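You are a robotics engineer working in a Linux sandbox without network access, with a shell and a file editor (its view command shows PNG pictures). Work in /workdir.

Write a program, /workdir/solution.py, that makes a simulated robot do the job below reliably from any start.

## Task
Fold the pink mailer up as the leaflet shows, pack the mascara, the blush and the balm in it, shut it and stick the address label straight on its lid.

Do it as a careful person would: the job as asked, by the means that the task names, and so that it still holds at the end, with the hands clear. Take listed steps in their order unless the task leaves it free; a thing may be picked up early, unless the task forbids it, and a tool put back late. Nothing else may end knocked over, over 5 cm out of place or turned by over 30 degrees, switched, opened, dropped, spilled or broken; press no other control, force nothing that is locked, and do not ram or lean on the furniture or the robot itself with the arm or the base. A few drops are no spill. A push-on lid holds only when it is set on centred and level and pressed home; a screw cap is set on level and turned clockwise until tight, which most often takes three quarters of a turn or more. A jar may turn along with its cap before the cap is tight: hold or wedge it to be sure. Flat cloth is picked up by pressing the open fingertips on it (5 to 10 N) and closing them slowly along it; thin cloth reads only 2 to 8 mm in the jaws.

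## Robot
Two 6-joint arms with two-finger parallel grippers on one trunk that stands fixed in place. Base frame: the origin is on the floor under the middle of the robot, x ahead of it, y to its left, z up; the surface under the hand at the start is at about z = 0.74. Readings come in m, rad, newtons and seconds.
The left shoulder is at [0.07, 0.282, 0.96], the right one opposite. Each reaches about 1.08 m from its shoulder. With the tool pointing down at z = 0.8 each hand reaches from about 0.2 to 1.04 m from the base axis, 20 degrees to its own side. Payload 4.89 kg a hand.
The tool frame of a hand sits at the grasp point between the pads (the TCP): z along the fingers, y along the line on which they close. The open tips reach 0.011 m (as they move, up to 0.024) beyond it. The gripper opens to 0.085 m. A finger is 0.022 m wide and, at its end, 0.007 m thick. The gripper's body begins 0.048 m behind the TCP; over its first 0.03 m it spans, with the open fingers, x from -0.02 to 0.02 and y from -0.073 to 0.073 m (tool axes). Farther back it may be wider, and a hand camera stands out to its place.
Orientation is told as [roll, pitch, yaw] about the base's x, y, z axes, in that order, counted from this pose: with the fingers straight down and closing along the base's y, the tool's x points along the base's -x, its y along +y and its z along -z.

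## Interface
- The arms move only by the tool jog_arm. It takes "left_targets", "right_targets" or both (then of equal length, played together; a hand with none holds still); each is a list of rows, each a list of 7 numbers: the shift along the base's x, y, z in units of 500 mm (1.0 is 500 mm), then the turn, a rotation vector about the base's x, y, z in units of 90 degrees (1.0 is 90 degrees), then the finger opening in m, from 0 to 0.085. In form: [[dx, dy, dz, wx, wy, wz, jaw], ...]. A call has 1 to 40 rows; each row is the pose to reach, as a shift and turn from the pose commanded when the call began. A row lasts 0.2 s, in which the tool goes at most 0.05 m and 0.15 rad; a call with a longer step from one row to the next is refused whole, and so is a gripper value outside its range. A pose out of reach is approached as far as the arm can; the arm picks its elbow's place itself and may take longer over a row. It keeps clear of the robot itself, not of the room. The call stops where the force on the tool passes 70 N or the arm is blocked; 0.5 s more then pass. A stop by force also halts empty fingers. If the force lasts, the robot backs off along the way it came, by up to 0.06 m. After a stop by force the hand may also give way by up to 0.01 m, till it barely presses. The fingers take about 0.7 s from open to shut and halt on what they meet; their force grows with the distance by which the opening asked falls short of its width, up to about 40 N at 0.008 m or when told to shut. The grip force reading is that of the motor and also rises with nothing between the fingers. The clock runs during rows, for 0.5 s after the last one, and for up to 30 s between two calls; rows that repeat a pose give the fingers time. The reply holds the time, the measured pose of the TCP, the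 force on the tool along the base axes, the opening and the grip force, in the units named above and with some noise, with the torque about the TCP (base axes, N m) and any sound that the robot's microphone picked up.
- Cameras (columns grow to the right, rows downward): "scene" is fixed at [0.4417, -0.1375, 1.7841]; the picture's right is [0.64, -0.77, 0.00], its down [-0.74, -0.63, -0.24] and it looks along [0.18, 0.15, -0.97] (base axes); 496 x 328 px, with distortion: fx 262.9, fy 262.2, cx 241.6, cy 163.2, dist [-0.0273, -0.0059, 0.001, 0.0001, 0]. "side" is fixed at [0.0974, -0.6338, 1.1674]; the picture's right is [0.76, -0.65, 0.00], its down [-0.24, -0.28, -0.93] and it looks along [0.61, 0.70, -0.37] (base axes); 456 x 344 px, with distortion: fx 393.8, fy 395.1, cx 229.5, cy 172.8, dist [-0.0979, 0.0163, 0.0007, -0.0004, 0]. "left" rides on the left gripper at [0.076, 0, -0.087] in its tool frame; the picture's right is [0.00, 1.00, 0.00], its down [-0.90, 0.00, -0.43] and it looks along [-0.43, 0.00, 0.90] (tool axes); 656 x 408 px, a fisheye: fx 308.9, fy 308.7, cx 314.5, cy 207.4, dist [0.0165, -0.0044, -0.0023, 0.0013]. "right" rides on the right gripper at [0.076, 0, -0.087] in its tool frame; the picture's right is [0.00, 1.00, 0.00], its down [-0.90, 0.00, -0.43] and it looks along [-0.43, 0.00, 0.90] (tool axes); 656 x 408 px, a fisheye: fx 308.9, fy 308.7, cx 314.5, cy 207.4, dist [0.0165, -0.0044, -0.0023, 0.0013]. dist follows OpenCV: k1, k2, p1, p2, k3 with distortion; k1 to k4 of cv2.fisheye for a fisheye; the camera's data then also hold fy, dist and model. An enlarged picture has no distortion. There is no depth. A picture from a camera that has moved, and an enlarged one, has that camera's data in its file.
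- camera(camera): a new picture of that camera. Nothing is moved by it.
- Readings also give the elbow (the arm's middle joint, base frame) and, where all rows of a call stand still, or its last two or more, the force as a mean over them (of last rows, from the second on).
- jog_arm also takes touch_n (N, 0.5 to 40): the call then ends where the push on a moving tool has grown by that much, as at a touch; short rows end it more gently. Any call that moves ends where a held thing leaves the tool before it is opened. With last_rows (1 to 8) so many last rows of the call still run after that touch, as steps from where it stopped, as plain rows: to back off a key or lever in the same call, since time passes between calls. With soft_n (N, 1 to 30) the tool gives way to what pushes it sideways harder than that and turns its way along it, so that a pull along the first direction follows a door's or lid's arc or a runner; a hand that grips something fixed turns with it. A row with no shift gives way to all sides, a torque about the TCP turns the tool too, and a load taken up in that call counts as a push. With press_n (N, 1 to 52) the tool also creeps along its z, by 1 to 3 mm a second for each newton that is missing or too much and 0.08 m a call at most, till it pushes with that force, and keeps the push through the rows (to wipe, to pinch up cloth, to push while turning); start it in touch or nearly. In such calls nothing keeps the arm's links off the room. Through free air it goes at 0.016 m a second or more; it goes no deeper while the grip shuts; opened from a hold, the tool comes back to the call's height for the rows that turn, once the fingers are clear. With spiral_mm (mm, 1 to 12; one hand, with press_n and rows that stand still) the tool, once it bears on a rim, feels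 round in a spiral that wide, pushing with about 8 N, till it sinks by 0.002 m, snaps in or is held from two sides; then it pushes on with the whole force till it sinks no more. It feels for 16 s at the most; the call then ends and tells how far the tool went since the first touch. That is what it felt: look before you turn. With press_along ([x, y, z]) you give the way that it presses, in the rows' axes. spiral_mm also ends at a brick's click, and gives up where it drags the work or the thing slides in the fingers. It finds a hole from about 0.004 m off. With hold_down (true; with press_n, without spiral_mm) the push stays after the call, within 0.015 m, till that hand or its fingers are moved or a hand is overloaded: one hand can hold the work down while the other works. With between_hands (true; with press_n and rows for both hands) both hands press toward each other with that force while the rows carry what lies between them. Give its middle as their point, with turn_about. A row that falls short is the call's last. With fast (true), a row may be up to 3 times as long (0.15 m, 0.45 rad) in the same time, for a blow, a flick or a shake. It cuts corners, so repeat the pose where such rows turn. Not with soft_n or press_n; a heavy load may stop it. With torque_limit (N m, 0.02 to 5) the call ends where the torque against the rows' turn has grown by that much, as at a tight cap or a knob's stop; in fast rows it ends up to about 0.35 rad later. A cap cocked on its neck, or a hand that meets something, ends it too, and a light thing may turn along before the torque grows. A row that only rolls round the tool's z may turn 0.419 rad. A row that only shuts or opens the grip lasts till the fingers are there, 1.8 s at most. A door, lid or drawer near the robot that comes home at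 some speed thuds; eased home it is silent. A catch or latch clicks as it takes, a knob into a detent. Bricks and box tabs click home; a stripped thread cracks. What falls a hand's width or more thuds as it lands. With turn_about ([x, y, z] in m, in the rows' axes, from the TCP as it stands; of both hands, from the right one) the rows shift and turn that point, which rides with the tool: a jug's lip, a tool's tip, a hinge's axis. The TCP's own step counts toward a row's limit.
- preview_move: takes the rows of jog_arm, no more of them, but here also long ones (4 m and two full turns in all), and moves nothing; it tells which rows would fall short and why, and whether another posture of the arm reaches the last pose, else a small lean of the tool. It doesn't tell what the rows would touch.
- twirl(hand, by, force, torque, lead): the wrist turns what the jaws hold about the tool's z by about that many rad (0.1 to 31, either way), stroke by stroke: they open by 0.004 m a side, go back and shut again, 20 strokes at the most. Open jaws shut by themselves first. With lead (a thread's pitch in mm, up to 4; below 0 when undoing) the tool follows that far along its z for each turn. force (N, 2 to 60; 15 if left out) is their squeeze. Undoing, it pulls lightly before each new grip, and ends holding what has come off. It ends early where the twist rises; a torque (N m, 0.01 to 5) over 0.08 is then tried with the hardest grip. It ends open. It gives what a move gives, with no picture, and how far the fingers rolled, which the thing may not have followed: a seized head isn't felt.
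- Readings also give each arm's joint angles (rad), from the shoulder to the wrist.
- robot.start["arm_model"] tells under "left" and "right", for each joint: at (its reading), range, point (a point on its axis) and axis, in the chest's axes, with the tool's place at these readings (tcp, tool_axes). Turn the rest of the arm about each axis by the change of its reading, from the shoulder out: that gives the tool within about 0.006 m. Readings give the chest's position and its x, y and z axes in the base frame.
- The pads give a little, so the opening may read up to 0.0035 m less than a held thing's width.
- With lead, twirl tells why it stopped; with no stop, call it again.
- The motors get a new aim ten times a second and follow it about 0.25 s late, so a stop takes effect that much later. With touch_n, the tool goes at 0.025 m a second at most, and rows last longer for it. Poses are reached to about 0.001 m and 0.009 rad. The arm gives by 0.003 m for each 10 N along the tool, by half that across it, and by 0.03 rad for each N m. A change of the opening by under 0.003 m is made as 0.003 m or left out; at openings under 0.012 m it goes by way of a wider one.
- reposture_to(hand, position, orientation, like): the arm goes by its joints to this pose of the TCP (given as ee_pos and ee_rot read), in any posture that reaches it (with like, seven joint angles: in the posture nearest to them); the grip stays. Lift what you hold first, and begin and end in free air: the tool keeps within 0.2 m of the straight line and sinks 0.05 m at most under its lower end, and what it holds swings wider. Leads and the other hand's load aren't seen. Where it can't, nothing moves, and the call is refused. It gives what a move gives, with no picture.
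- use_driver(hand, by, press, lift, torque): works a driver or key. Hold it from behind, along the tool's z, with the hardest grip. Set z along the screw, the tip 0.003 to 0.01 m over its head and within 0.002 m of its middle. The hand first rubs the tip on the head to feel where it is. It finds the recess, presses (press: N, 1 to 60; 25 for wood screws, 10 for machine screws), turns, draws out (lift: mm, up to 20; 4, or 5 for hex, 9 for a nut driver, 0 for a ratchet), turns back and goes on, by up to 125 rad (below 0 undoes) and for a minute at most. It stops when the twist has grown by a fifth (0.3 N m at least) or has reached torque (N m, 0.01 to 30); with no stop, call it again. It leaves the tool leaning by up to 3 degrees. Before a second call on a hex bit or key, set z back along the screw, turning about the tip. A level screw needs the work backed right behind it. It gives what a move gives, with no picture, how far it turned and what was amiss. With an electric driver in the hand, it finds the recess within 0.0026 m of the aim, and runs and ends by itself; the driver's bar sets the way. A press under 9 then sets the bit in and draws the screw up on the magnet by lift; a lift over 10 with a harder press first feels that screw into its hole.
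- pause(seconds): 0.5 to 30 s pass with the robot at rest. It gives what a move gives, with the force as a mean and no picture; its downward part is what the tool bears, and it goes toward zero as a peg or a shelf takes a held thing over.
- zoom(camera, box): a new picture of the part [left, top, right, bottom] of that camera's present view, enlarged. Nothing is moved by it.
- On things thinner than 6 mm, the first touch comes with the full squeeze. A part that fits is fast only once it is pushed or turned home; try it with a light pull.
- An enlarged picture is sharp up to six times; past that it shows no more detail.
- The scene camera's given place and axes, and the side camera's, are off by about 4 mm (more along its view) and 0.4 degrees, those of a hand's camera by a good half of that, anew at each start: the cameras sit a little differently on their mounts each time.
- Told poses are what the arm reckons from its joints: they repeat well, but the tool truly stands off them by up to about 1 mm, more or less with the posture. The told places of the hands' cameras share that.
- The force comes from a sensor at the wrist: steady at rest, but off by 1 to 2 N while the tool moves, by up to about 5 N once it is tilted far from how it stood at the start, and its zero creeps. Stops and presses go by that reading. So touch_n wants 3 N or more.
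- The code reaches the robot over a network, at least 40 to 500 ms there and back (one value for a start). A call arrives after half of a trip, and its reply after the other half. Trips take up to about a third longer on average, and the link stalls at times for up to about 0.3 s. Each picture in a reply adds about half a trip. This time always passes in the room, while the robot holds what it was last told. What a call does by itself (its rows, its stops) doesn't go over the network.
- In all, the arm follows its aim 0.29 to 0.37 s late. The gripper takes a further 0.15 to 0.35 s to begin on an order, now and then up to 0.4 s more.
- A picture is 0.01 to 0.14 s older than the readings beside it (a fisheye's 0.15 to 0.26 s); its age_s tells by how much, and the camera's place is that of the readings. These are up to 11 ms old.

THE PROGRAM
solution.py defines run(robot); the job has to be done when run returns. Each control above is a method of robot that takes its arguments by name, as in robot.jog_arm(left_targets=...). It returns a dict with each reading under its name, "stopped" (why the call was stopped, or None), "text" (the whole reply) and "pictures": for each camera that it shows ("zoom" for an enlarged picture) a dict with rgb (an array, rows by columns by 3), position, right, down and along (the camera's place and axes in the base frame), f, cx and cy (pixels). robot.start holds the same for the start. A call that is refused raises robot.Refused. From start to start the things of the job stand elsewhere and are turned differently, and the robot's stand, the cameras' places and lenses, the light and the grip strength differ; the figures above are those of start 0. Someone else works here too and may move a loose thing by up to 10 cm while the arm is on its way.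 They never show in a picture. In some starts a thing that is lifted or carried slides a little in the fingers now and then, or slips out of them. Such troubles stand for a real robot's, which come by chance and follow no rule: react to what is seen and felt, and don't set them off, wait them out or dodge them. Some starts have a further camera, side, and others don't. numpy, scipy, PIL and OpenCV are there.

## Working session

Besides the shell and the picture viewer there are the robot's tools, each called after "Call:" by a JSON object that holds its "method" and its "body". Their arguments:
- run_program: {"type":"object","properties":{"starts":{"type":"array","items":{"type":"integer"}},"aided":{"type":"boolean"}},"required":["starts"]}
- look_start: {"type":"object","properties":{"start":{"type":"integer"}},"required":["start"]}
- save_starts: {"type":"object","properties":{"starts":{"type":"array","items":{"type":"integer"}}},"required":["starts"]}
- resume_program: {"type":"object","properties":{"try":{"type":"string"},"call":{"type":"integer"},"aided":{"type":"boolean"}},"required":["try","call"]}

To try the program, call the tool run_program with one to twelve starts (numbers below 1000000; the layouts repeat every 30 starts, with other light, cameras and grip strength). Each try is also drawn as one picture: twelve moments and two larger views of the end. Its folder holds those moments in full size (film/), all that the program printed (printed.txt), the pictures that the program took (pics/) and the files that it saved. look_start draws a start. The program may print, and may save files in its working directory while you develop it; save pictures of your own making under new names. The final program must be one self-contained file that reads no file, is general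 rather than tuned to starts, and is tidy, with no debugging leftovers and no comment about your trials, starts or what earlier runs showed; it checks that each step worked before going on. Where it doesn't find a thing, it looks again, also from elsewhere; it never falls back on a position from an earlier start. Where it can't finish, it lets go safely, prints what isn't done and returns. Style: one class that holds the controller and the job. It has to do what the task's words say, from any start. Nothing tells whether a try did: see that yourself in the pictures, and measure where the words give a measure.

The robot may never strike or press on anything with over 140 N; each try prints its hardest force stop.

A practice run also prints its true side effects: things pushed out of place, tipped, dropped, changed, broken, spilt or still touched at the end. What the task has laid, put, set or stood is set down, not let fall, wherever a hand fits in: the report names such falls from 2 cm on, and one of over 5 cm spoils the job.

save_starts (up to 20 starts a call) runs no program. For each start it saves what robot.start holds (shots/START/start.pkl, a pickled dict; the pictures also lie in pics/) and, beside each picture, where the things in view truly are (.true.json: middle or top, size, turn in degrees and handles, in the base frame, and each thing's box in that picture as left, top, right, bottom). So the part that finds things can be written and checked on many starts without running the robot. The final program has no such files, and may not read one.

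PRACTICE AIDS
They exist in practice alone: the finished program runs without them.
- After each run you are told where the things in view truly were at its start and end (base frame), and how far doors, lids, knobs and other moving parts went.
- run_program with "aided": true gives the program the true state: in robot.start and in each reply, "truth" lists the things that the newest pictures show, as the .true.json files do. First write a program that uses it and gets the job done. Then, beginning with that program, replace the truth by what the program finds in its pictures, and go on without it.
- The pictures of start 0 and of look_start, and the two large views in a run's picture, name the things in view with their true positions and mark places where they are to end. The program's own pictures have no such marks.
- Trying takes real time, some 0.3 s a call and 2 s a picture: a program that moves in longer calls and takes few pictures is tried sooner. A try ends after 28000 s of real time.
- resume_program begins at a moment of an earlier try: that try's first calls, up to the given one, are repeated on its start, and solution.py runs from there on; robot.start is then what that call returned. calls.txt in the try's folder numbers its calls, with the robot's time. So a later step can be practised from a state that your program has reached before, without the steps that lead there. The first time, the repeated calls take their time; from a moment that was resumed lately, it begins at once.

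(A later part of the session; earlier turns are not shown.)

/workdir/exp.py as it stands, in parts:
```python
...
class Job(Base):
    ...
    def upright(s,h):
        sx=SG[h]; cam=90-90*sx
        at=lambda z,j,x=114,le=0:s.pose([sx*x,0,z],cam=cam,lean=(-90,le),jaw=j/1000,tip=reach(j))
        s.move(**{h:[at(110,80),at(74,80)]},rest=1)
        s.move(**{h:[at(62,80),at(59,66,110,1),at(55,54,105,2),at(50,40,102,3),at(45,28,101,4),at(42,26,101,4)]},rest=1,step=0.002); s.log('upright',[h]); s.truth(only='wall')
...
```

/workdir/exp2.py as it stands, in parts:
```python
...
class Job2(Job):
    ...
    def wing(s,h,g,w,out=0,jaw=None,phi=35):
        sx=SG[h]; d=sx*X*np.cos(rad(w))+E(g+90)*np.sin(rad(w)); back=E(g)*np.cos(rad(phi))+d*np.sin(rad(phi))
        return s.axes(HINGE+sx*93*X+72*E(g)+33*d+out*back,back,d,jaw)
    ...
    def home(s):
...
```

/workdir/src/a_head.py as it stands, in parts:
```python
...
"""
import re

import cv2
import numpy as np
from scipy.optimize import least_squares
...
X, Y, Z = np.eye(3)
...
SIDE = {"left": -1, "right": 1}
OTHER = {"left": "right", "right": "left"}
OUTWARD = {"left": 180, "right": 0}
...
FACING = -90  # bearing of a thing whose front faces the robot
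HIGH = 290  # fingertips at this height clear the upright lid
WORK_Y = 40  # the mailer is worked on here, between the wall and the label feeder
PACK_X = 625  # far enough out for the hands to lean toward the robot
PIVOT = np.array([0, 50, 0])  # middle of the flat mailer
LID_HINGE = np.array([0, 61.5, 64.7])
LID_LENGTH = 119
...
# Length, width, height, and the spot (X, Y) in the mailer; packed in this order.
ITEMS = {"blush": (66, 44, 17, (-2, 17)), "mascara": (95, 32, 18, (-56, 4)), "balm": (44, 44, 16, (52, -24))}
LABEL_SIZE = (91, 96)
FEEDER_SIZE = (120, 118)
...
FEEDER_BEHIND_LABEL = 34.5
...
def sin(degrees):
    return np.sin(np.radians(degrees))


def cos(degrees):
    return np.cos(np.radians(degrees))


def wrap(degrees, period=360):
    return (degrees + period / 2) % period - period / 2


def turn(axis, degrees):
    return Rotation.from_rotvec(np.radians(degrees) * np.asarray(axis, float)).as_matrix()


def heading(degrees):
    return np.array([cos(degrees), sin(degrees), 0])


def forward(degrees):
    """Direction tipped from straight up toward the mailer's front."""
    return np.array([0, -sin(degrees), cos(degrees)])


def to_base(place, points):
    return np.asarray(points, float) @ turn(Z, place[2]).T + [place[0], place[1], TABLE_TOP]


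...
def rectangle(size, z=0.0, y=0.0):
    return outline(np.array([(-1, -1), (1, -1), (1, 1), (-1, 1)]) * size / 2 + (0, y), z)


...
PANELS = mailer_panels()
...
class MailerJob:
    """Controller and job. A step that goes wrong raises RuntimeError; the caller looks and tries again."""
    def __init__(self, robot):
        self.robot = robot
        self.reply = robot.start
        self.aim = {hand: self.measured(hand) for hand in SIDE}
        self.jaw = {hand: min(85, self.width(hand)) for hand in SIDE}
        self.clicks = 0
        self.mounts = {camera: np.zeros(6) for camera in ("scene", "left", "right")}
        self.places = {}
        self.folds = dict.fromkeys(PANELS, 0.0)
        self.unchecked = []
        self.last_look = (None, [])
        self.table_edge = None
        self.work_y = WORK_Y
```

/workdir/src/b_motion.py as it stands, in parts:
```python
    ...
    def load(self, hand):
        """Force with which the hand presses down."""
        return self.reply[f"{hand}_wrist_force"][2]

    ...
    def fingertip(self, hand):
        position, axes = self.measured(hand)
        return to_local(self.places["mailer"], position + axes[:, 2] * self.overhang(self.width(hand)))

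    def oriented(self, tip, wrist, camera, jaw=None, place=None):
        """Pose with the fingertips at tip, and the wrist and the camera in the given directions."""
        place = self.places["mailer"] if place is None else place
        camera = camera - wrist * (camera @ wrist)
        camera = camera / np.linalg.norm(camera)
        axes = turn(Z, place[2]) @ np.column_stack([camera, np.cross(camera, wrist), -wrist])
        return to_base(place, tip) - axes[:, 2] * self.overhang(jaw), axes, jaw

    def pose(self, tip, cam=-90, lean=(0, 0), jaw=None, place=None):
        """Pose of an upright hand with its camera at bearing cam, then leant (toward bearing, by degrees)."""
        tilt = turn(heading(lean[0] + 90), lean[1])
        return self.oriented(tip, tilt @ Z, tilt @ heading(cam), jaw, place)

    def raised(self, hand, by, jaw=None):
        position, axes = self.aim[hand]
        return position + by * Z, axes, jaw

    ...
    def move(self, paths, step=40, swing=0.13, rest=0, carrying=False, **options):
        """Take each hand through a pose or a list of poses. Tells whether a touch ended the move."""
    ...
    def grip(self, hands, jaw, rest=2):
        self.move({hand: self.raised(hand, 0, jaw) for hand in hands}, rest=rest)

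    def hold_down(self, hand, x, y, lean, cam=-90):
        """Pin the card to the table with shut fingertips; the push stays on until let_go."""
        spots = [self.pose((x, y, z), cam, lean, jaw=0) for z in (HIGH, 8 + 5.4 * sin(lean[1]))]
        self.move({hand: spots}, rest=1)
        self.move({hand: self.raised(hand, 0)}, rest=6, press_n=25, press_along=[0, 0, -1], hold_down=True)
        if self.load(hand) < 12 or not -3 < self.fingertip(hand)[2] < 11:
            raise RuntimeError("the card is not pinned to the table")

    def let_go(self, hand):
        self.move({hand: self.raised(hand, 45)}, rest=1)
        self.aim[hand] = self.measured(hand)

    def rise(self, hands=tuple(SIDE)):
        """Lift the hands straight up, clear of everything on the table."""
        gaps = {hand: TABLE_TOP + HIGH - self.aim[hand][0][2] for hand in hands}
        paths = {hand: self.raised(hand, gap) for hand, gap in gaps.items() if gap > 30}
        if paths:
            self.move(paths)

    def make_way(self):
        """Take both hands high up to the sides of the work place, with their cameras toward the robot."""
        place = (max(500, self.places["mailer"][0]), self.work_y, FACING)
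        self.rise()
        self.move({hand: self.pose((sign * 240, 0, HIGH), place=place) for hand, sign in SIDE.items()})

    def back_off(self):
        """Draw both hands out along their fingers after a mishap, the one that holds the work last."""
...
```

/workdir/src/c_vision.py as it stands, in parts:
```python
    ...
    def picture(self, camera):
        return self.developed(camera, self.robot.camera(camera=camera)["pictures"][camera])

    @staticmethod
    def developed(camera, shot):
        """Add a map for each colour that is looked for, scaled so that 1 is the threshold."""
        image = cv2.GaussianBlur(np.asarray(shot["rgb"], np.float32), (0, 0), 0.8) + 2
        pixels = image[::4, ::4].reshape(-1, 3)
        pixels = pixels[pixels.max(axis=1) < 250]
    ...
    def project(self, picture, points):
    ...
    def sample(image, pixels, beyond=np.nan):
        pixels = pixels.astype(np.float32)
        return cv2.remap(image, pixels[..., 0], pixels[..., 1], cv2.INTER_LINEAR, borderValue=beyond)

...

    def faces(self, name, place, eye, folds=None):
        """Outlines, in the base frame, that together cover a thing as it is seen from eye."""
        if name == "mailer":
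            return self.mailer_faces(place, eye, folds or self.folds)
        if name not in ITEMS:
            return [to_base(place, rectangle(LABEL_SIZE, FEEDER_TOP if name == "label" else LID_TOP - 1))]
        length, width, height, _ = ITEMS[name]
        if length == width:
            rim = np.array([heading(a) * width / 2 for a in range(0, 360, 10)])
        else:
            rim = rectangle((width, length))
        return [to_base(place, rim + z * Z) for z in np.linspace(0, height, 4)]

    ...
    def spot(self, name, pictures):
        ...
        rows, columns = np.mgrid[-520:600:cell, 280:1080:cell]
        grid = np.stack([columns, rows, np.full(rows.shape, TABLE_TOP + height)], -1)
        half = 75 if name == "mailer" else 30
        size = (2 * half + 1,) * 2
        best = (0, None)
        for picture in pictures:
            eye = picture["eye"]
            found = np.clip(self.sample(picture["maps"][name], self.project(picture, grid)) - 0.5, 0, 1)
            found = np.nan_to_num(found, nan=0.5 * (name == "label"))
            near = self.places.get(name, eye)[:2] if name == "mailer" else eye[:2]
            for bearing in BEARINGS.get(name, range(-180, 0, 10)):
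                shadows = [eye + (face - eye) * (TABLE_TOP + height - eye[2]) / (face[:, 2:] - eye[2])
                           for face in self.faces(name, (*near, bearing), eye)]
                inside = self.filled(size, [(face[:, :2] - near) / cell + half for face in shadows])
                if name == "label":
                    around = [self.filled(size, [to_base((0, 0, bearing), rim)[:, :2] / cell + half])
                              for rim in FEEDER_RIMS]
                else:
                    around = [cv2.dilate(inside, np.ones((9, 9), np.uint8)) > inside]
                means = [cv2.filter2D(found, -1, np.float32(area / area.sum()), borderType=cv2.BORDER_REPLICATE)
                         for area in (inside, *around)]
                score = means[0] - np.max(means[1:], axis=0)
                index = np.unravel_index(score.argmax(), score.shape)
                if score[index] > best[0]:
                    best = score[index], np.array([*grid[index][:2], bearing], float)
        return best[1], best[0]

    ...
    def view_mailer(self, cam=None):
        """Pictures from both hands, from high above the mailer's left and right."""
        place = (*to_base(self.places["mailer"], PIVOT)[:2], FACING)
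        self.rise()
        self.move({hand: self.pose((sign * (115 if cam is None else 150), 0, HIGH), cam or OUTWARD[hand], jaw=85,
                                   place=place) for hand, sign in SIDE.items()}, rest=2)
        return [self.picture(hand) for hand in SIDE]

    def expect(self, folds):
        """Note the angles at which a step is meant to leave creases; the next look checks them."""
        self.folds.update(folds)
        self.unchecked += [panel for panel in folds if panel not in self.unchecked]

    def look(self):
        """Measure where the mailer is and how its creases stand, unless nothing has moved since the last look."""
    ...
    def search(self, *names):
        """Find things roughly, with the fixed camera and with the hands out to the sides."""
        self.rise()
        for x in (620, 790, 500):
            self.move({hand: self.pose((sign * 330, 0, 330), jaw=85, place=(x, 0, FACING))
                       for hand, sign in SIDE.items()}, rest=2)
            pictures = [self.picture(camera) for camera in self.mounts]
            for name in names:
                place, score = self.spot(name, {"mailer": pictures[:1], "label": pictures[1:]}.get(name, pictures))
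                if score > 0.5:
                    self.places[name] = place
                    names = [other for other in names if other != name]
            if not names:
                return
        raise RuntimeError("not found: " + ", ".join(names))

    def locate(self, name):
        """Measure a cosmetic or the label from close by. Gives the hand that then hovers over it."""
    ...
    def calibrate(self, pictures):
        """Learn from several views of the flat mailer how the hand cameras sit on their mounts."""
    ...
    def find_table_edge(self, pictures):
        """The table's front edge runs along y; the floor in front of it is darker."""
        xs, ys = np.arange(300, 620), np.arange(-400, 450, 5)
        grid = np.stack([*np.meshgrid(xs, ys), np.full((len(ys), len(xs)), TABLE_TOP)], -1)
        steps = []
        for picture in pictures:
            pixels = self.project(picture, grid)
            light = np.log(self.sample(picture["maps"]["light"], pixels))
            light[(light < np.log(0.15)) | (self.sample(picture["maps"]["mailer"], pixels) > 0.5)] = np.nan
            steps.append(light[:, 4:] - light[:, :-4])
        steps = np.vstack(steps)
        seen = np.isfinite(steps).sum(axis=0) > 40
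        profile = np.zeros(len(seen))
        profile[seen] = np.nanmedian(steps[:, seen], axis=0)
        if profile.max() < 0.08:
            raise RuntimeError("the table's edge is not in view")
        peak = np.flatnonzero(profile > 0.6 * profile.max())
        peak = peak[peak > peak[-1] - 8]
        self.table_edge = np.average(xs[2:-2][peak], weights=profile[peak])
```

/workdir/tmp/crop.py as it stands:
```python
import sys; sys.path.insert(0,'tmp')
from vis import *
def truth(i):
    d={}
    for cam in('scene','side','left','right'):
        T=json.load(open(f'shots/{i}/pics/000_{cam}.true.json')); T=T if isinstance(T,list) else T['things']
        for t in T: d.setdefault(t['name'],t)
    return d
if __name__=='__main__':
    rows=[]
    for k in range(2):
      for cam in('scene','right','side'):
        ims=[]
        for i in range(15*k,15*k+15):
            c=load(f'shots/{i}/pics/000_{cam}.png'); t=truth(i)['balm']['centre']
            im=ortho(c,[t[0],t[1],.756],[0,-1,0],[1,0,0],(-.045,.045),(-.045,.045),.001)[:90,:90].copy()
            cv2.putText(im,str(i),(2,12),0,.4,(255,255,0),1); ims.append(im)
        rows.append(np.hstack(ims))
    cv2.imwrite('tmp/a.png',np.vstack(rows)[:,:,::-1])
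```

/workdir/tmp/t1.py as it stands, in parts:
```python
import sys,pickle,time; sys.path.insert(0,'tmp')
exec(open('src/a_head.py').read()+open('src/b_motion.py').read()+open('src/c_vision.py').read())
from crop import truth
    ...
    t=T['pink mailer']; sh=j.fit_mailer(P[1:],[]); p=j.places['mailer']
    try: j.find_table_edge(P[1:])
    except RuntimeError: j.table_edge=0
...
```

```bash
cd /workdir; python3 - <<'E'
s=open('src/c_vision.py').read()
s=s.replace('''            found = np.nan_to_num(found, nan=0.5 * (name == "label"))
''','''            surely, maybe = np.nan_to_num(found), np.nan_to_num(found, nan=name == "label")
''')
s=s.replace('''                means = [cv2.filter2D(found, -1, np.float32(area / area.sum()), borderType=cv2.BORDER_REPLICATE)
                         for area in (inside, *around)]
                score = means[0] - np.max(means[1:], axis=0)
''','''                score = self.mean_over(surely, inside) - np.max([self.mean_over(maybe, area) for area in around], 0)
''')
s=s.replace('''    def faces(self, name, place, eye, folds=None):''','''    @staticmethod
    def mean_over(image, area):
        return cv2.filter2D(image, -1, np.float32(area / area.sum()), borderType=cv2.BORDER_REPLICATE)

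    def faces(self, name, place, eye, folds=None):''')
s=s.replace("if score > 0.5:","if score > 0.45:")
open('src/c_vision.py','w').write(s)
E
cat > src/d_layout.py <<'E'

    # ------------------------------------------------------------------ making room

    def survey(self):
        self.search("mailer", "label", *ITEMS)
        pictures = self.view_mailer(cam=-90) + self.view_mailer()
        if not self.calibrate(pictures):
            raise RuntimeError("the flat mailer cannot be made out")
        edge = self.find_table_edge(pictures)
        self.locate("label")
        self.table_edge = edge
        feeder = self.feeder()
        for self.work_y in range(WORK_Y, WORK_Y + 91, 10):
            beside_hand = feeder[feeder[:, 0] < edge + 200, 1] > self.work_y - 295
            if not beside_hand.any() and self.sweep().query(feeder)[0].min() > 25:
                break

    def feeder(self):
        rim = np.vstack([rectangle(FEEDER_SIZE, y=FEEDER_BEHIND_LABEL), rectangle(LABEL_SIZE)])
        return to_base(self.places["label"], rim)[:, :2]

    def sweep(self):
        """Points of the table that the flat mailer passes over on its way to the work place."""
        place = self.places["mailer"]
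        start, end = to_base(place, PIVOT)[:2], np.array([self.table_edge + FRONT_DEPTH + PIVOT[1], self.work_y])
        spin = wrap(FACING - place[2])
        strokes = max(1, abs(spin) / STROKE)
        route = [(*(start + (end - start) * min(1, t * strokes)), place[2] + spin * t) for t in np.linspace(0, 1, 40)]
        route += [(end[0] - back, end[1], FACING) for back in range(0, FRONT_DEPTH - SIDES_DEPTH, 10)]
        rims = np.vstack([rim for *_, rim in PANELS.values()])[::3] - PIVOT
        return cKDTree(np.vstack([to_base(stop, rims)[:, :2] for stop in route]))

    def room(self, name, points):
        """By how much a cosmetic at these points would clear the mailer's way, the work and the feeder."""
        radius = np.hypot(*ITEMS[name][:2]) / 2
        return np.min([self.sweep().query(points)[0] - radius - 20,
                       np.abs(points[..., 1] - self.work_y) - radius - 205,
                       cKDTree(self.feeder()).query(points)[0] - 60], axis=0)

    def crowded(self):
        """The cosmetics that lie in the way, the outermost first."""
        names = [name for name in ITEMS if self.room(name, self.places[name][:2]) < 0]
        return sorted(names, key=lambda name: -abs(self.places[name][1] - self.work_y))

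    def parking_place(self, name):
        """A free place nearby, with a straight way to it past the other things."""
        start = self.places[name][:2]
        spots = np.mgrid[self.table_edge + 70:self.table_edge + 381:10, -430:431:10].reshape(2, -1).T
        ways = np.linspace(start, spots, 20)
        room, way = self.room(name, spots), np.zeros(len(spots))
        others = [(self.places[other][None, :2], 115) for other in ITEMS if other != name]
        for points, needed in others + [(self.feeder(), 75)]:
            gaps = cKDTree(points).query(ways)[0]
            room = np.minimum(room, gaps[-1] - needed)
            way = np.minimum(way, gaps.min(axis=0) - np.minimum(gaps[0], needed))
        best = np.argmax(np.minimum(room, 20) + way - 0.05 * np.linalg.norm(spots - start, axis=1))
        return np.array([*spots[best], self.places[name][2]])

    def grasp(self, name):
        """Take hold of a cosmetic where it lies. Gives the hand and its lean, which is away from the feeder."""
        hand = self.locate(name)
        place, (length, width, _, _) = self.places[name], ITEMS[name]
        feeder = self.feeder()
        gap, nearest = cKDTree(feeder).query(place[:2])
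        lean = (-90, 0)
        if length == width and gap < 100:
            x, y = place[:2] - feeder[nearest]
            away = np.degrees(np.arctan2(y, x))
            place[2] = FACING + wrap(away, 180)
            lean = (away - place[2], np.interp(gap, [35, 60], [20, 0]))
        low = GRIP_HEIGHT + 11 * sin(lean[1])
        over = [self.pose(heading(lean[0]) * z * sin(lean[1]) + (low + z) * Z, lean=lean, jaw=width + 24, place=place)
                for z in (100, 20, 0)]
        self.move({hand: over[:2]}, rest=1)
        if self.move({hand: over[2]}, touch_n=5):
            raise RuntimeError(f"the fingers came down on the {name}")
        self.move({hand: self.pose(low * Z, lean=lean, jaw=width - 2.5, place=place)}, rest=3)
        if abs(self.width(hand) - width) > 4 or self.reply[f"{hand}_grasp_force"] < 4:
            raise RuntimeError(f"the {name} is not in the fingers")
        return hand, lean

    def set_down(self, hand, name, pose):
        self.move({hand: pose}, step=15, rest=1, touch_n=5, carrying=True)
        self.grip([hand], ITEMS[name][1] + 5)

    def make_room(self):
        for name in self.crowded():
            hand, lean = self.grasp(name)
            start, goal, jaw = self.places[name], self.parking_place(name), self.jaw[hand]
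            low = GRIP_HEIGHT + 11 * sin(lean[1])
            self.move({hand: [self.pose((low + 9) * Z, lean=lean, jaw=jaw, place=place) for place in (start, goal)]},
                      step=25, carrying=True)
            self.set_down(hand, name, self.pose(low * Z, lean=lean, jaw=jaw, place=goal))
            self.places[name] = goal

    def slide(self, goal):
        """Drag the mailer toward the goal under two fingertips. They slip a little, so they go a little farther."""
        place = self.places["mailer"]
        start, end = to_base(place, PIVOT)[:2], to_base(goal, PIVOT)[:2]
        spin = np.clip(wrap(goal[2] - place[2]), -STROKE, STROKE)

        def tips(part, z):
            frame = (*(start + (end - start) * part), FACING + spin * (part - 0.5))
            return {hand: self.pose((sign * 85, 0, z), lean=(OUTWARD[hand], 8), jaw=0, place=frame)
                    for hand, sign in SIDE.items()}

        self.make_way()
        self.move(tips(0, 150))
        self.move(tips(0, 10), rest=1)
        self.move(tips(0, -1), step=4, rest=1)
        stops = [tips(part, -1) for part in np.linspace(0, 1.1, 11)[1:]]
        self.move({hand: [stop[hand] for stop in stops] for hand in SIDE}, step=10, rest=1)
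        self.move(tips(1.1, 30), rest=1)
        self.places["mailer"] = np.array([*to_base((*end, place[2] + spin), -PIVOT)[:2], place[2] + spin])

    def bring(self, depth):
        """Slide the mailer until it faces the robot with the middle of its base so far behind the table's edge."""
        goal = np.array([self.table_edge + depth, self.work_y, FACING])
        for _ in range(9):
            self.look()
            miss = self.places["mailer"] - goal
            if abs(miss[0]) < 3.5 and abs(miss[1]) < 12 and abs(wrap(miss[2])) < 1.5:
                return self.make_way()
            self.slide(goal)
        raise RuntimeError("the mailer does not slide into place")
E
cat > src/e_fold.py <<'E'

    # ------------------------------------------------------------------ folding

    def edge_y(self, x):
        """Where the table's edge runs under the mailer, at its X."""
        place = self.places["mailer"]
        return (place[0] + x * cos(place[2]) - self.table_edge) / sin(place[2])

    def fold_front_wall(self):
        """The wall juts out over the table's edge; a finger comes up under it and bends it well past upright."""
        def push(angle):
            lean = np.interp(angle, [30, 90], [25, 0])
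            along, behind = forward(90 - angle), forward(angle + 90 - 2 * angle - 90)
            corner = np.array([-28, -61.5, 1.2]) - 1.2 * behind - 5.5 * forward(lean - 90)
            if angle > 90:
                return self.pose(corner + 51 * along, cam=180)
            depth = np.interp(angle, [0, 90], [24, 12])
            return self.pose(corner + 62.5 * along - depth * forward(lean), cam=180, lean=(-90, lean))

        self.bring(FRONT_DEPTH)
        self.hold_down("right", 5, 40, lean=(90, 20), cam=0)
        self.expect({"front wall": 70})
        self.move({"left": [self.pose((-150, -130, 140), jaw=0)]
                   + [self.pose(tip, 180, (-90, 25)) for tip in ((-28, -155, 40), (-28, -145, -38))]})
        self.move({"left": [push(angle) for angle in range(-12, 140, 6)]}, step=20, rest=2)
        self.move({"left": [push(120), push(100), self.pose((-28, -75, 100), 180), self.pose((-200, -60, 200))]})
        self.let_go("right")

    def raise_back_wall(self):
        """Tip the mailer over the table's edge, get a finger under its raised lid and bend the back wall up."""
        lean = (180, 52)

        def tip_over(z, tilt, x=0, y=0):
            return self.pose((x, self.edge_y(0) + y, z), lean=(-90, tilt), jaw=0)

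        def push(angle):
            gap = 1.5 + 13 * sin(angle) + max(31 * cos(angle), -9 * cos(angle))
            return self.pose(np.array([-122, 61.5, 1.2]) + 137 * forward(angle - 90) - gap * forward(angle), 0, lean)

        self.bring(SIDES_DEPTH)
        self.expect({"back wall": 35, "left lid wing": 15})
        self.move({"left": [self.pose((-170, 100, 140), -45, (180, 25), jaw=0), self.pose((-185, 190, 50), 0, lean)],
                   "right": [tip_over(150, 0, x=60), tip_over(60, 0)]})
        self.move({"right": tip_over(10, 0)})
        self.move({"right": tip_over(-5, 0)}, step=5, rest=1)
        self.move({"right": tip_over(-5, 22)}, swing=0.05, rest=1)
        self.move({"left": [self.pose((-170, 192, 13), 0, lean), self.pose((-122, 192, 13), 0, lean), push(20)]})
        self.move({"right": [tip_over(-5, 10), tip_over(30, 10)]}, step=10, swing=0.05)
        self.move({"right": tip_over(30, 15, -20, 40)})
        self.move({"right": tip_over(-3, 15, -20, 40)}, step=8, rest=1)
        self.move({"left": [push(angle) for angle in np.linspace(20, 98, 10)]}, rest=2)
        self.move({"left": [push(angle) for angle in np.linspace(95, 40, 5)]})
        self.move({"left": [self.pose((-200, 190, 65), 0, lean), self.pose((-230, 150, 200), -45, (180, 25))],
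                   "right": tip_over(100, 10, y=20)})

    def push_lid(self, angle):
        """Pose of the left hand behind the end of the straight lid, with the back wall at this angle."""
        lean = np.interp(angle, [40, 80], [15, 0])
        reach = 240 * forward(angle - 90) - 22 * forward(-lean) if angle < 90 else 218 * forward(angle - 90)
        tip = np.array([20, 61.5, 1.2]) + reach - 1.5 * forward(angle) + 11 * forward(-90 - lean)
        return self.pose(tip, lean=(90, lean), jaw=0)

    def fold_back_wall(self):
        start = self.folds["back wall"] - 8
        behind = 61.5 + 240 * cos(start) + 25
        self.make_way()
        self.expect({"back wall": 66})
        self.move({"left": [self.pose((x, behind, z), lean=(90, 15), jaw=0)
                            for x, z in ((-150, HIGH), (20, HIGH), (20, 240 * sin(start) + 20))]})
        self.hold_down("right", 158, 12, lean=(0, 42))
        self.move({"left": [self.push_lid(angle) for angle in np.linspace(start, 142, 22)]}, rest=2)
        self.move({"left": [self.push_lid(angle) for angle in np.linspace(142, 58, 8)]})
        self.rise(["left"])
        self.let_go("right")

    def fold_ears(self, hand):
        """Bend in both ears on a hand's side, while the other hand pins the base."""
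        sign, lean = SIDE[hand], (OUTWARD[hand], 40)
        axes = turn(Z, -self.places["mailer"][2]) @ self.pose(Z, lean=lean)[1]

        def push(end, wall, angle):
            up, inward = forward(end * (wall - 90)), forward(end * wall)
            along, normal = sign * X * cos(angle) + inward * sin(angle), inward * cos(angle) - sign * X * sin(angle)
            spot = np.array([sign * 99.5, end * 61.5, 1.2]) + 36 * up + 38 * along
            return self.pose(spot - normal * (1.5 + np.abs(normal @ axes) @ (11, 5.4, 0)), lean=lean, jaw=0)

        self.make_way()
        self.hold_down(OTHER[hand], -sign * 30, 15, lean=(OUTWARD[OTHER[hand]], 20))
        self.move({hand: self.pose((sign * 190, 0, 110), lean=lean, jaw=0)})
        for end, name in ((-1, "front"), (1, "back")):
            wall = self.folds[f"{name} wall"]
            if self.folds[f"{hand} {name} ear"] < EAR_REST:
                self.expect({f"{hand} {name} ear": 70})
                near = [self.pose(tip, lean=lean) for tip in ((sign * 185, end * 60, 70), (sign * 170, end * 120, 45))]
                self.move({hand: near + [push(end, wall, angle) for angle in (-30, *range(-10, 141, 10))]}, rest=2)
                self.move({hand: [push(end, wall, angle) for angle in range(120, 50, -20)]
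                           + [self.pose((sign * 170, end * 45, 60), lean=lean)]})
        self.let_go(OTHER[hand])

    def pin_base(self, hand):
        """Pin the base from one side, leaving room for the other hand on the opposite side wall."""
        self.make_way()
        self.hold_down(hand, SIDE[hand] * 30, -5, lean=(OUTWARD[hand], 22), cam=OUTWARD[hand])

    def lift_flap(self, hand, top):
        """Path that takes a finger under the corner of a side flap, beyond the table's edge, and up to top."""
        sign = SIDE[hand]
        y = np.clip(self.edge_y(sign * 215) - 22, -56, -44)

        def under(angle):
            lean = np.interp(angle, [10, 75], [45, 10])
            depth = np.interp(angle, [75, 95], [28, 40])
            x = 103 + 134 * cos(angle) + 1.5 * sin(angle) - depth * sin(lean) + 13 * cos(lean)
            z = 1.2 + 134 * sin(angle) - 1.5 * cos(angle) - depth * cos(lean) - 13 * sin(lean)
            return self.pose((sign * x, np.interp(angle, [30, 70], [y, -20]), z), lean=(90 - sign * 100, lean), jaw=0)

        lean = (90 - sign * 100, 45)
        return ([self.pose((sign * x, y, z), lean=lean, jaw=0) for x, z in ((250, 170), (275, 40), (270, -40))]
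                + [under(angle) for angle in (-8, *range(0, top + 1, 5))])

    def raise_flap(self, hand):
        """A flat flap would jam against the ears once these stand upright, so it is creased beforehand."""
        self.bring(SIDES_DEPTH)
        self.pin_base(OTHER[hand])
        self.expect({f"{hand} outer wall": 40})
        path = self.lift_flap(hand, 95)
        self.move({hand: path + path[-5:-14:-4] + path[:1]})
        self.let_go(OTHER[hand])

    def roll_pose(self, hand, outer, curl):
        """Open hand whose outer finger stays behind the outer wall while the inner one draws the inner wall down.

        outer is the outer wall's angle and curl that of the inner wall against it.
        """
        def ray(angle):
            return np.array([cos(angle), sin(angle)])

        top = outer + min(99, curl * np.interp(curl, [60, 125], [0.6, 0.8]))
        reach = np.interp(curl, [80, 140, 160, 180], [42, 55, 56, 51])
        x, z = ((103, 1.2) + 63.5 * ray(outer) + 6.5 * ray(top) + reach * ray(outer + curl)
                + 1.5 * ray(outer + curl - 90) + (np.interp(curl, [70, 100], [5, 0]), 0))
        jaw = np.clip(104.7 - x, 9.5, 64) if curl > 85 else 64
        return self.pose((SIDE[hand] * (x + jaw / 2), np.interp(curl, [90, 150], [-15, -28]), z), jaw=jaw)

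    def draw_walls_upright(self, hand):
        """Squeeze the ears on a hand's side together, which stands the front and back walls up."""
        def at(x, z, jaw, lean):
            return self.pose((SIDE[hand] * x, 0, z), OUTWARD[hand], (-90, lean), jaw)

        self.move({hand: [at(114, 120, 80, 0), at(114, 74, 80, 0)]}, rest=1)
        self.move({hand: [at(114, 62, 80, 0), at(110, 59, 66, 1), at(105, 55, 54, 2), at(102, 50, 40, 3),
                          at(101, 45, 28, 4), at(101, 42, 26, 4)]}, step=2, rest=1)

    def lock_side(self, hand):
        """Stand a side wall up, roll its inner wall over the ears and press its tabs into their slots."""
        sign, helper = SIDE[hand], OTHER[hand]
        first = self.folds[f"{helper} outer wall"] < 80
        if first:
            self.bring(SIDES_DEPTH)
        self.pin_base(helper)
        self.expect({f"{hand} outer wall": 90, f"{hand} wall top": 90, f"{hand} inner wall": 90})
        self.move({hand: self.lift_flap(hand, 70)})
        self.move({hand: [self.roll_pose(hand, *angles)
                          for angles in ((80, 15), (86, 28), (88, 40), (88, 52), (90, 65), (90, 80))]})
        self.let_go(helper)
        self.move({helper: self.raised(helper, 70)})
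        if first:
            self.draw_walls_upright(helper)
        for curls in ((95, 110, 125), (135, 145, 152, 158, 164), (170, 175, 180)):
            self.move({hand: [self.roll_pose(hand, 90, curl) for curl in curls]}, step=4)
            if self.load(hand) > 12:
                raise RuntimeError("the inner wall does not roll in")
        self.grip([hand], 6, rest=4)
        self.seat_tabs(hand)
        self.folds.update({f"{hand} front ear": 90, f"{hand} back ear": 90})
        self.expect({"front wall": 90, "back wall": 90})

    def seat_tabs(self, hand):
        """One hand pinches the doubled wall while the other presses on its top."""
        sign, helper, x = SIDE[hand], OTHER[hand], self.fingertip(hand)[0]

        def at(tip, lean=60):
            return self.pose(tip, lean=(90 + sign * 97, lean), jaw=0)

        self.clicks = 0
        self.move({helper: [self.raised(helper, max(0, 110 - self.fingertip(helper)[2])), at((-sign * 50, -5, 130), 25),
                            at((sign * 10, 15, 110)), at((x - sign * 20, 30, 88)), at((x, 30, 79))]})
        self.move({helper: at((x, 30, 58))}, step=3, rest=1)
        self.grip([hand], 25, rest=3)
        self.move({helper: [at((x, 30, 85)), at((-sign * 60, 0, 140), 40)]})
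        self.move({hand: self.raised(hand, 90)})
E
cat > src/f_close.py <<'E'

    # ------------------------------------------------------------------ packing and shutting

    def move_mailer(self, goal):
        """Pinch the left wall and slide the box to the goal; the hand keeps hold of it."""
        def pinch(z, jaw, place=None):
            return self.pose((-99.7, 0, z), jaw=jaw, place=place)

        self.make_way()
        self.move({"left": [pinch(150, 35), pinch(80, 35)]}, rest=1)
        if self.move({"left": pinch(38, 35)}, touch_n=6):
            raise RuntimeError("the fingers came down on the wall")
        self.grip(["left"], 0)
        if not 6 < self.width("left") < 14:
            raise RuntimeError("the wall is not in the fingers")
        self.move({"left": pinch(38, 0, goal)}, step=20, rest=1, carrying=True)
        self.places["mailer"] = np.array(goal, float)

    def crease_tuck(self):
        """Bend the tuck flap far over, and the lid back so that the box stays open for packing."""
        def pinch(lid, tuck, out=27, jaw=0):
            tip = LID_HINGE + LID_LENGTH * forward(lid) + out * forward(lid + tuck) + 45 * X
            return self.oriented(tip, forward(lid + tuck), X, jaw)

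        self.move_mailer((PACK_X, self.work_y, FACING))
        lid, tuck = self.folds["back wall"] - 90 + self.folds["lid"], self.folds["tuck flap"]
        self.move({"right": [self.pose((200, 20, HIGH + 20), -45), pinch(lid, tuck, 85, 60), pinch(lid, tuck, 27, 60)]})
        self.move({"right": pinch(lid, tuck)}, rest=2)
        if self.width("right") < 0.5:
            raise RuntimeError("the tuck flap is not in the fingers")
        self.expect({"lid": -24, "tuck flap": 65})
        self.move({"right": [pinch(*angles) for angles in np.linspace((lid, tuck), (-55, 128), 13)]}, step=12, rest=1)
        self.move({"right": [pinch(*angles) for angles in np.linspace((-55, 128), (-27, 66), 6)]}, step=15)
        self.grip(SIDE, 32)
        self.move({"right": [pinch(-27, 66, 85, 32), self.pose((200, 0, 260), -45)], "left": self.raised("left", 110)})

    def packed(self, name):
        """Whether a cosmetic is seen lying on the floor of the box."""
        pictures = self.look()
        length, width, height, _ = ITEMS[name]
        x, y = np.meshgrid(np.arange(-92, 93, 2), np.arange(-56, 57, 2))
        floor = to_base(self.places["mailer"], np.stack([x, y, np.full(x.shape, height + 3)], -1))
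        seen = [self.sample(picture["maps"][name], self.project(picture, floor)) > 1 for picture in pictures]
        return 4 * np.any(seen, axis=0).sum() > 0.4 * length * width

    def pack(self, name):
        hand, lean = self.grasp(name)
        _, width, _, (x, y) = ITEMS[name]
        jaw, tilt = self.jaw[hand], x / 55 * 13

        def over(z):
            return self.pose((x, y, z), lean=(180, tilt), jaw=jaw)

        beside = self.pose((SIDE[hand] * 190, -40, 120), jaw=jaw)
        self.move({hand: [self.raised(hand, 110), beside, over(110), over(40)]}, carrying=True)
        self.set_down(hand, name, over(3.2 + GRIP_HEIGHT + width / 2 * abs(sin(tilt))))
        jaw = self.jaw[hand]
        self.move({hand: [over(130), self.pose((SIDE[hand] * 190, -40, 150), jaw=jaw)]})

    def wing_pose(self, hand, lid, wing, out=0, jaw=0):
        """Pose for pinching a lid wing, with the lid tipped forward by lid and the wing bent by wing."""
        across = SIDE[hand] * X * cos(wing) + forward(lid + 90) * sin(wing)
        wrist = forward(lid) * cos(35) + across * sin(35)
        tip = LID_HINGE + SIDE[hand] * 93 * X + 72 * forward(lid) + 33 * across + out * wrist
        return self.oriented(tip, wrist, across, jaw)

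    def straddle_pose(self, lid, tuck, out=0):
        """Open hand across the lid's front corner, one finger on the lid and one on the tuck flap."""
        corner = LID_HINGE + LID_LENGTH * forward(lid) + 25 * X
        on_lid = corner - 35 * forward(lid) - 1.5 * forward(lid + 90)
        on_tuck = corner + 35 * forward(lid + tuck) - 1.5 * forward(lid + tuck + 90)
        wrist = forward(lid + tuck / 2 - 90)
        return self.oriented((on_lid + on_tuck) / 2 + out * wrist, wrist, X, np.linalg.norm(on_tuck - on_lid))

    def push_lid_pose(self, lid, jaw=64, lean=0):
        spot = LID_HINGE + 84 * forward(lid) + 25 * X - 1.5 * forward(lid + 90)
        return self.oriented(spot + jaw / 2 * forward(lean + 90), forward(lean), X, jaw)

    def shut_lid(self):
        """Both hands fold the wings in and start the lid down; then one guides the tuck flap in and presses."""
        lid, tuck = self.folds["back wall"] - 90 + self.folds["lid"], self.folds["tuck flap"]
        wings = {hand: self.folds[f"{hand} lid wing"] for hand in SIDE}
        self.make_way()
        self.move({hand: [self.pose((sign * 230, 0, 230), -90 + sign * 45, jaw=50),
                          self.wing_pose(hand, lid, wings[hand], 70, 50), self.wing_pose(hand, lid, wings[hand], 0, 50)]
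                   for hand, sign in SIDE.items()})
        self.move({hand: self.wing_pose(hand, lid, wings[hand]) for hand in SIDE}, rest=2)
        if min(map(self.width, SIDE)) < 0.5:
            raise RuntimeError("a wing is not in the fingers")
        self.expect({"lid": 90, "tuck flap": 90, "left lid wing": 90, "right lid wing": 90})
        self.move({hand: [self.wing_pose(hand, lid, wing) for wing in np.linspace(wings[hand], 100, 8)]
                   for hand in SIDE})
        self.move({hand: [self.wing_pose(hand, angle, 100) for angle in np.linspace(lid, HANDOVER, 10)]
                   for hand in SIDE}, step=12)
        self.move({"right": self.wing_pose("right", HANDOVER, 96, 0, 16)}, rest=2)
        self.move({"right": [self.wing_pose("right", HANDOVER, 96, 45, 16), self.pose((150, -70, 200), lean=(-90, 30)),
                             self.pose((110, -30, 250), -45), self.straddle_pose(HANDOVER, tuck, 60),
                             self.straddle_pose(HANDOVER, tuck)]})
        self.move({"left": self.wing_pose("left", HANDOVER, 96, 0, 16)}, rest=2)
        self.move({"left": [self.wing_pose("left", HANDOVER, 96, 45, 16), self.pose((-190, -80, 170), lean=(-90, 30))]})
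        self.move({"right": [self.straddle_pose(*angles) for angles in (
            (42, 68), (47, 74), (52, 84), (55, 95), (57, 105), (59, 112), (62, 112), (65, 112), (68, 110), (71, 106))]},
            step=10, rest=1)
        self.move({"right": [self.push_lid_pose(72, 55, 25), self.push_lid_pose(74, 64, 12)]}, step=10)
        self.move({"right": [self.push_lid_pose(angle) for angle in (80, 86, 89, 91, 93)]}, step=6, rest=1)

    # ------------------------------------------------------------------ labelling

    def label_pose(self, y, z, jaw=0, place=None):
        """Right hand laid nearly flat, to hold the label's front edge by its faces."""
        return self.pose((0, y, z), 0, (-90, 62), jaw, place)

    def stick_label(self):
        """Draw the label off its feeder by the jutting edge, lay it on the lid and pin it before letting go."""
        self.look()
        self.locate("label")
        feeder = self.places["label"]
        self.move({"right": [self.pose((0, -100, 170), -45, (-90, 30), 30, feeder), self.label_pose(-90, 130, 30, feeder),
                             self.label_pose(-70, 81, 30, feeder), self.label_pose(-35, 81, 30, feeder)]}, rest=1)
        self.grip(["right"], 0)
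        self.move({"right": [self.label_pose(y, z, place=feeder) for y, z in ((-38, 88), (-45, 105), (-65, 150))]},
                  step=8, carrying=True)
        self.move({"right": [self.label_pose(-25, 150), self.label_pose(-22, 118)],
                   "left": self.pose((-150, 20, 110), 180, (180, 30), jaw=0)}, rest=1, carrying=True)
        self.move({"right": [self.label_pose(y, z) for y, z in ((-25, 105), (-31, 90), (-34, 76))]},
                  step=8, carrying=True)
        self.move({"left": [self.pose((x, 35, z), 180, (140, 25), jaw=0) for x, z in ((-60, 100), (0, 85), (0, 74))]})
        self.move({"left": self.pose((0, 35, 58), 180, (140, 25), jaw=0)}, step=4, touch_n=6)
        self.move({"right": self.label_pose(-31, 82, 13)}, rest=2)
        self.move({"right": self.label_pose(-60, 82, 13)}, step=6)
        self.move({"right": [self.label_pose(-100, 110, 13), self.pose((220, -40, 200))]})
        self.let_go("left")
        self.label_laid = True

    def smooth_label(self):
        """Press the label on all over, which also presses the lid home."""
        self.make_way()
        self.move({"left": self.pose((0, 0, 150), jaw=0)})
        for x, y in ((0, 0), (-33, 33), (33, 33), (33, -33), (0, -33), (-33, -33)):
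            self.move({"left": [self.pose((x, y, z), jaw=0) for z in (80, 72)]})
            self.move({"left": self.pose((x, y, 52), jaw=0)}, step=4, touch_n=10)
            self.move({"left": self.pose((x, y, 80), jaw=0)})
        self.smoothed = True

    # ------------------------------------------------------------------ the job

    def plan(self):
        """The steps in their order: what is to be done, how, and how to tell that it is done."""
        steps = [
            ("find everything", self.survey, lambda: self.table_edge is not None),
            ("make room for the mailer", self.make_room, lambda: not self.crowded()),
            ("fold the front wall up", self.fold_front_wall, partial(self.folded, 58, "front wall")),
            ("raise the back wall", self.raise_back_wall, partial(self.folded, 22, "back wall")),
            ("fold the back wall up", self.fold_back_wall, partial(self.folded, 58, "back wall"))]
        steps += [(f"fold the {hand} ears in", partial(self.fold_ears, hand),
                   partial(self.folded, EAR_REST, f"{hand} front ear", f"{hand} back ear")) for hand in ("right", "left")]
        steps += [("raise the left side wall", partial(self.raise_flap, "left"), partial(self.folded, 20, "left outer wall"))]
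        steps += [(f"lock the {hand} side wall", partial(self.lock_side, hand),
                   partial(self.folded, 75, f"{hand} outer wall", f"{hand} wall top")) for hand in ("right", "left")]
        steps += [("crease the tuck flap", self.crease_tuck, partial(self.folded, 45, "tuck flap"))]
        steps += [(f"pack the {name}", partial(self.pack, name), partial(self.packed, name)) for name in ITEMS]
        steps += [
            ("shut the lid", self.shut_lid, partial(self.folded, 80, "lid", "tuck flap", "left lid wing", "right lid wing")),
            ("lay the label on the lid", self.stick_label, lambda: self.label_laid),
            ("press the label on", self.smooth_label, lambda: self.smoothed)]
        return steps

    def achieve(self, title, action, done):
        for _ in range(TRIES):
            if done():
                return
            try:
                action()
            except (RuntimeError, self.robot.Refused) as trouble:
                print(f"Could not {title}: {trouble}")
                self.back_off()
        if not done():
            raise RuntimeError(f"no success in {TRIES} tries")

    def run(self):
        steps = self.plan()
        for index, step in enumerate(steps):
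            try:
                self.achieve(*step)
            except (RuntimeError, self.robot.Refused) as trouble:
                print(f"Giving up ({trouble}). Not done: " + "; ".join(title for title, *_ in steps[index:]))
                break
        with suppress(RuntimeError, self.robot.Refused):
            self.back_off()


def run(robot):
    MailerJob(robot).run()
E
python3 - <<'E'
h=open('src/a_head.py').read()
h=h.replace("import re\n","import re\nfrom contextlib import suppress\nfrom functools import partial\n")
h=h.replace('''PACK_X = 625  # far enough out for the hands to lean toward the robot
''','''FRONT_DEPTH = 100  # with the base this far behind the table's edge, the front wall juts out
SIDES_DEPTH = 18  # with the base here, the front corners of both side flaps jut out
PACK_X = 640  # far enough out for the hands to lean toward the robot
STROKE = 55  # how far two hands can turn the flat mailer in one go
GRIP_HEIGHT = 7
EAR_REST = 55
HANDOVER = 37  # the arms that pinch the wings can follow the lid this far
TRIES = 3
''')
h=h.replace('(-2, 17)','(-4, 8)').replace('(-56, 4)','(-55, 4)').replace('(52, -24)','(54, -14)')
h=h.replace('''        self.work_y = WORK_Y
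''','''        self.work_y = WORK_Y
        self.label_laid = self.smoothed = False
''')
open('src/a_head.py','w').write(h)
s=open('src/c_vision.py').read()
s=s.replace("        self.table_edge = np.average(","        return np.average(")
open('src/c_vision.py','w').write(s)
s=open('src/e_fold.py').read()
s=s.replace("forward(angle + 90 - 2 * angle - 90)","forward(-angle)")
open('src/e_fold.py','w').write(s)
t=open('tmp/t1.py').read().replace("try: j.find_table_edge(P[1:])","try: j.table_edge=j.find_table_edge(P[1:])")
open('tmp/t1.py','w').write(t)
E
python3 tmp/t1.py 'range(30)' | cut -c1-55 | awk '{printf "%s %s %s | ", $1,$6,$7}'; head -5 runs/045_start0/calls.txt; tail -3 runs/045_start0/calls.txt; ls runs/045_start0
```

```text
0 0.14 (-231,445,23) | 1 0.13 (-269,529,73) | 2 0.17 (-224,499,-3) | 3 0.22 (-187,785,78) | 4 0.26 (-259,720,43) | 5 0.69 (-1,0,1) | 6 0.24 (-284,-142,-4) | 7 0.53 (-13,1,1) | 8 0.12 (-99,176,-44) | 9 0.25 (-310,719,69) | 10 0.23 (-126,733,66) | 11 0.14 (-239,452,-21) | 12 0.60 (-2,-4,-1) | 13 0.49 (-8,-2,0) | 14 0.18 (-372,-215,17) | 15 0.18 (-105,124,-55) | 16 0.12 (-281,562,48) | 17 0.61 (-3,0,1) | 18 0.59 (-3,0,0) | 19 0.11 (-182,471,50) | 20 0.20 (-99,124,2) | 21 0.38 (-205,761,-6) | 22 0.21 (-139,601,-6) | 23 0.66 (-3,0,-1) | 24 0.12 (-259,166,52) | 25 0.25 (-19,-6,4) | 26 0.13 (-274,569,16) | 27 0.22 (-194,447,19) | 28 0.62 (-7,1,2) | 29 0.11 (-243,504,67) | 1 0.1 s camera
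2 2.5 s jog_arm
3 3.6 s jog_arm
4 5.2 s jog_arm
5 8.1 s jog_arm
123 271.5 s jog_arm
124 272.8 s jog_arm
125 272.9 s zoom
calls.txt
film
film.png
pics
printed.txt
solution.py
```

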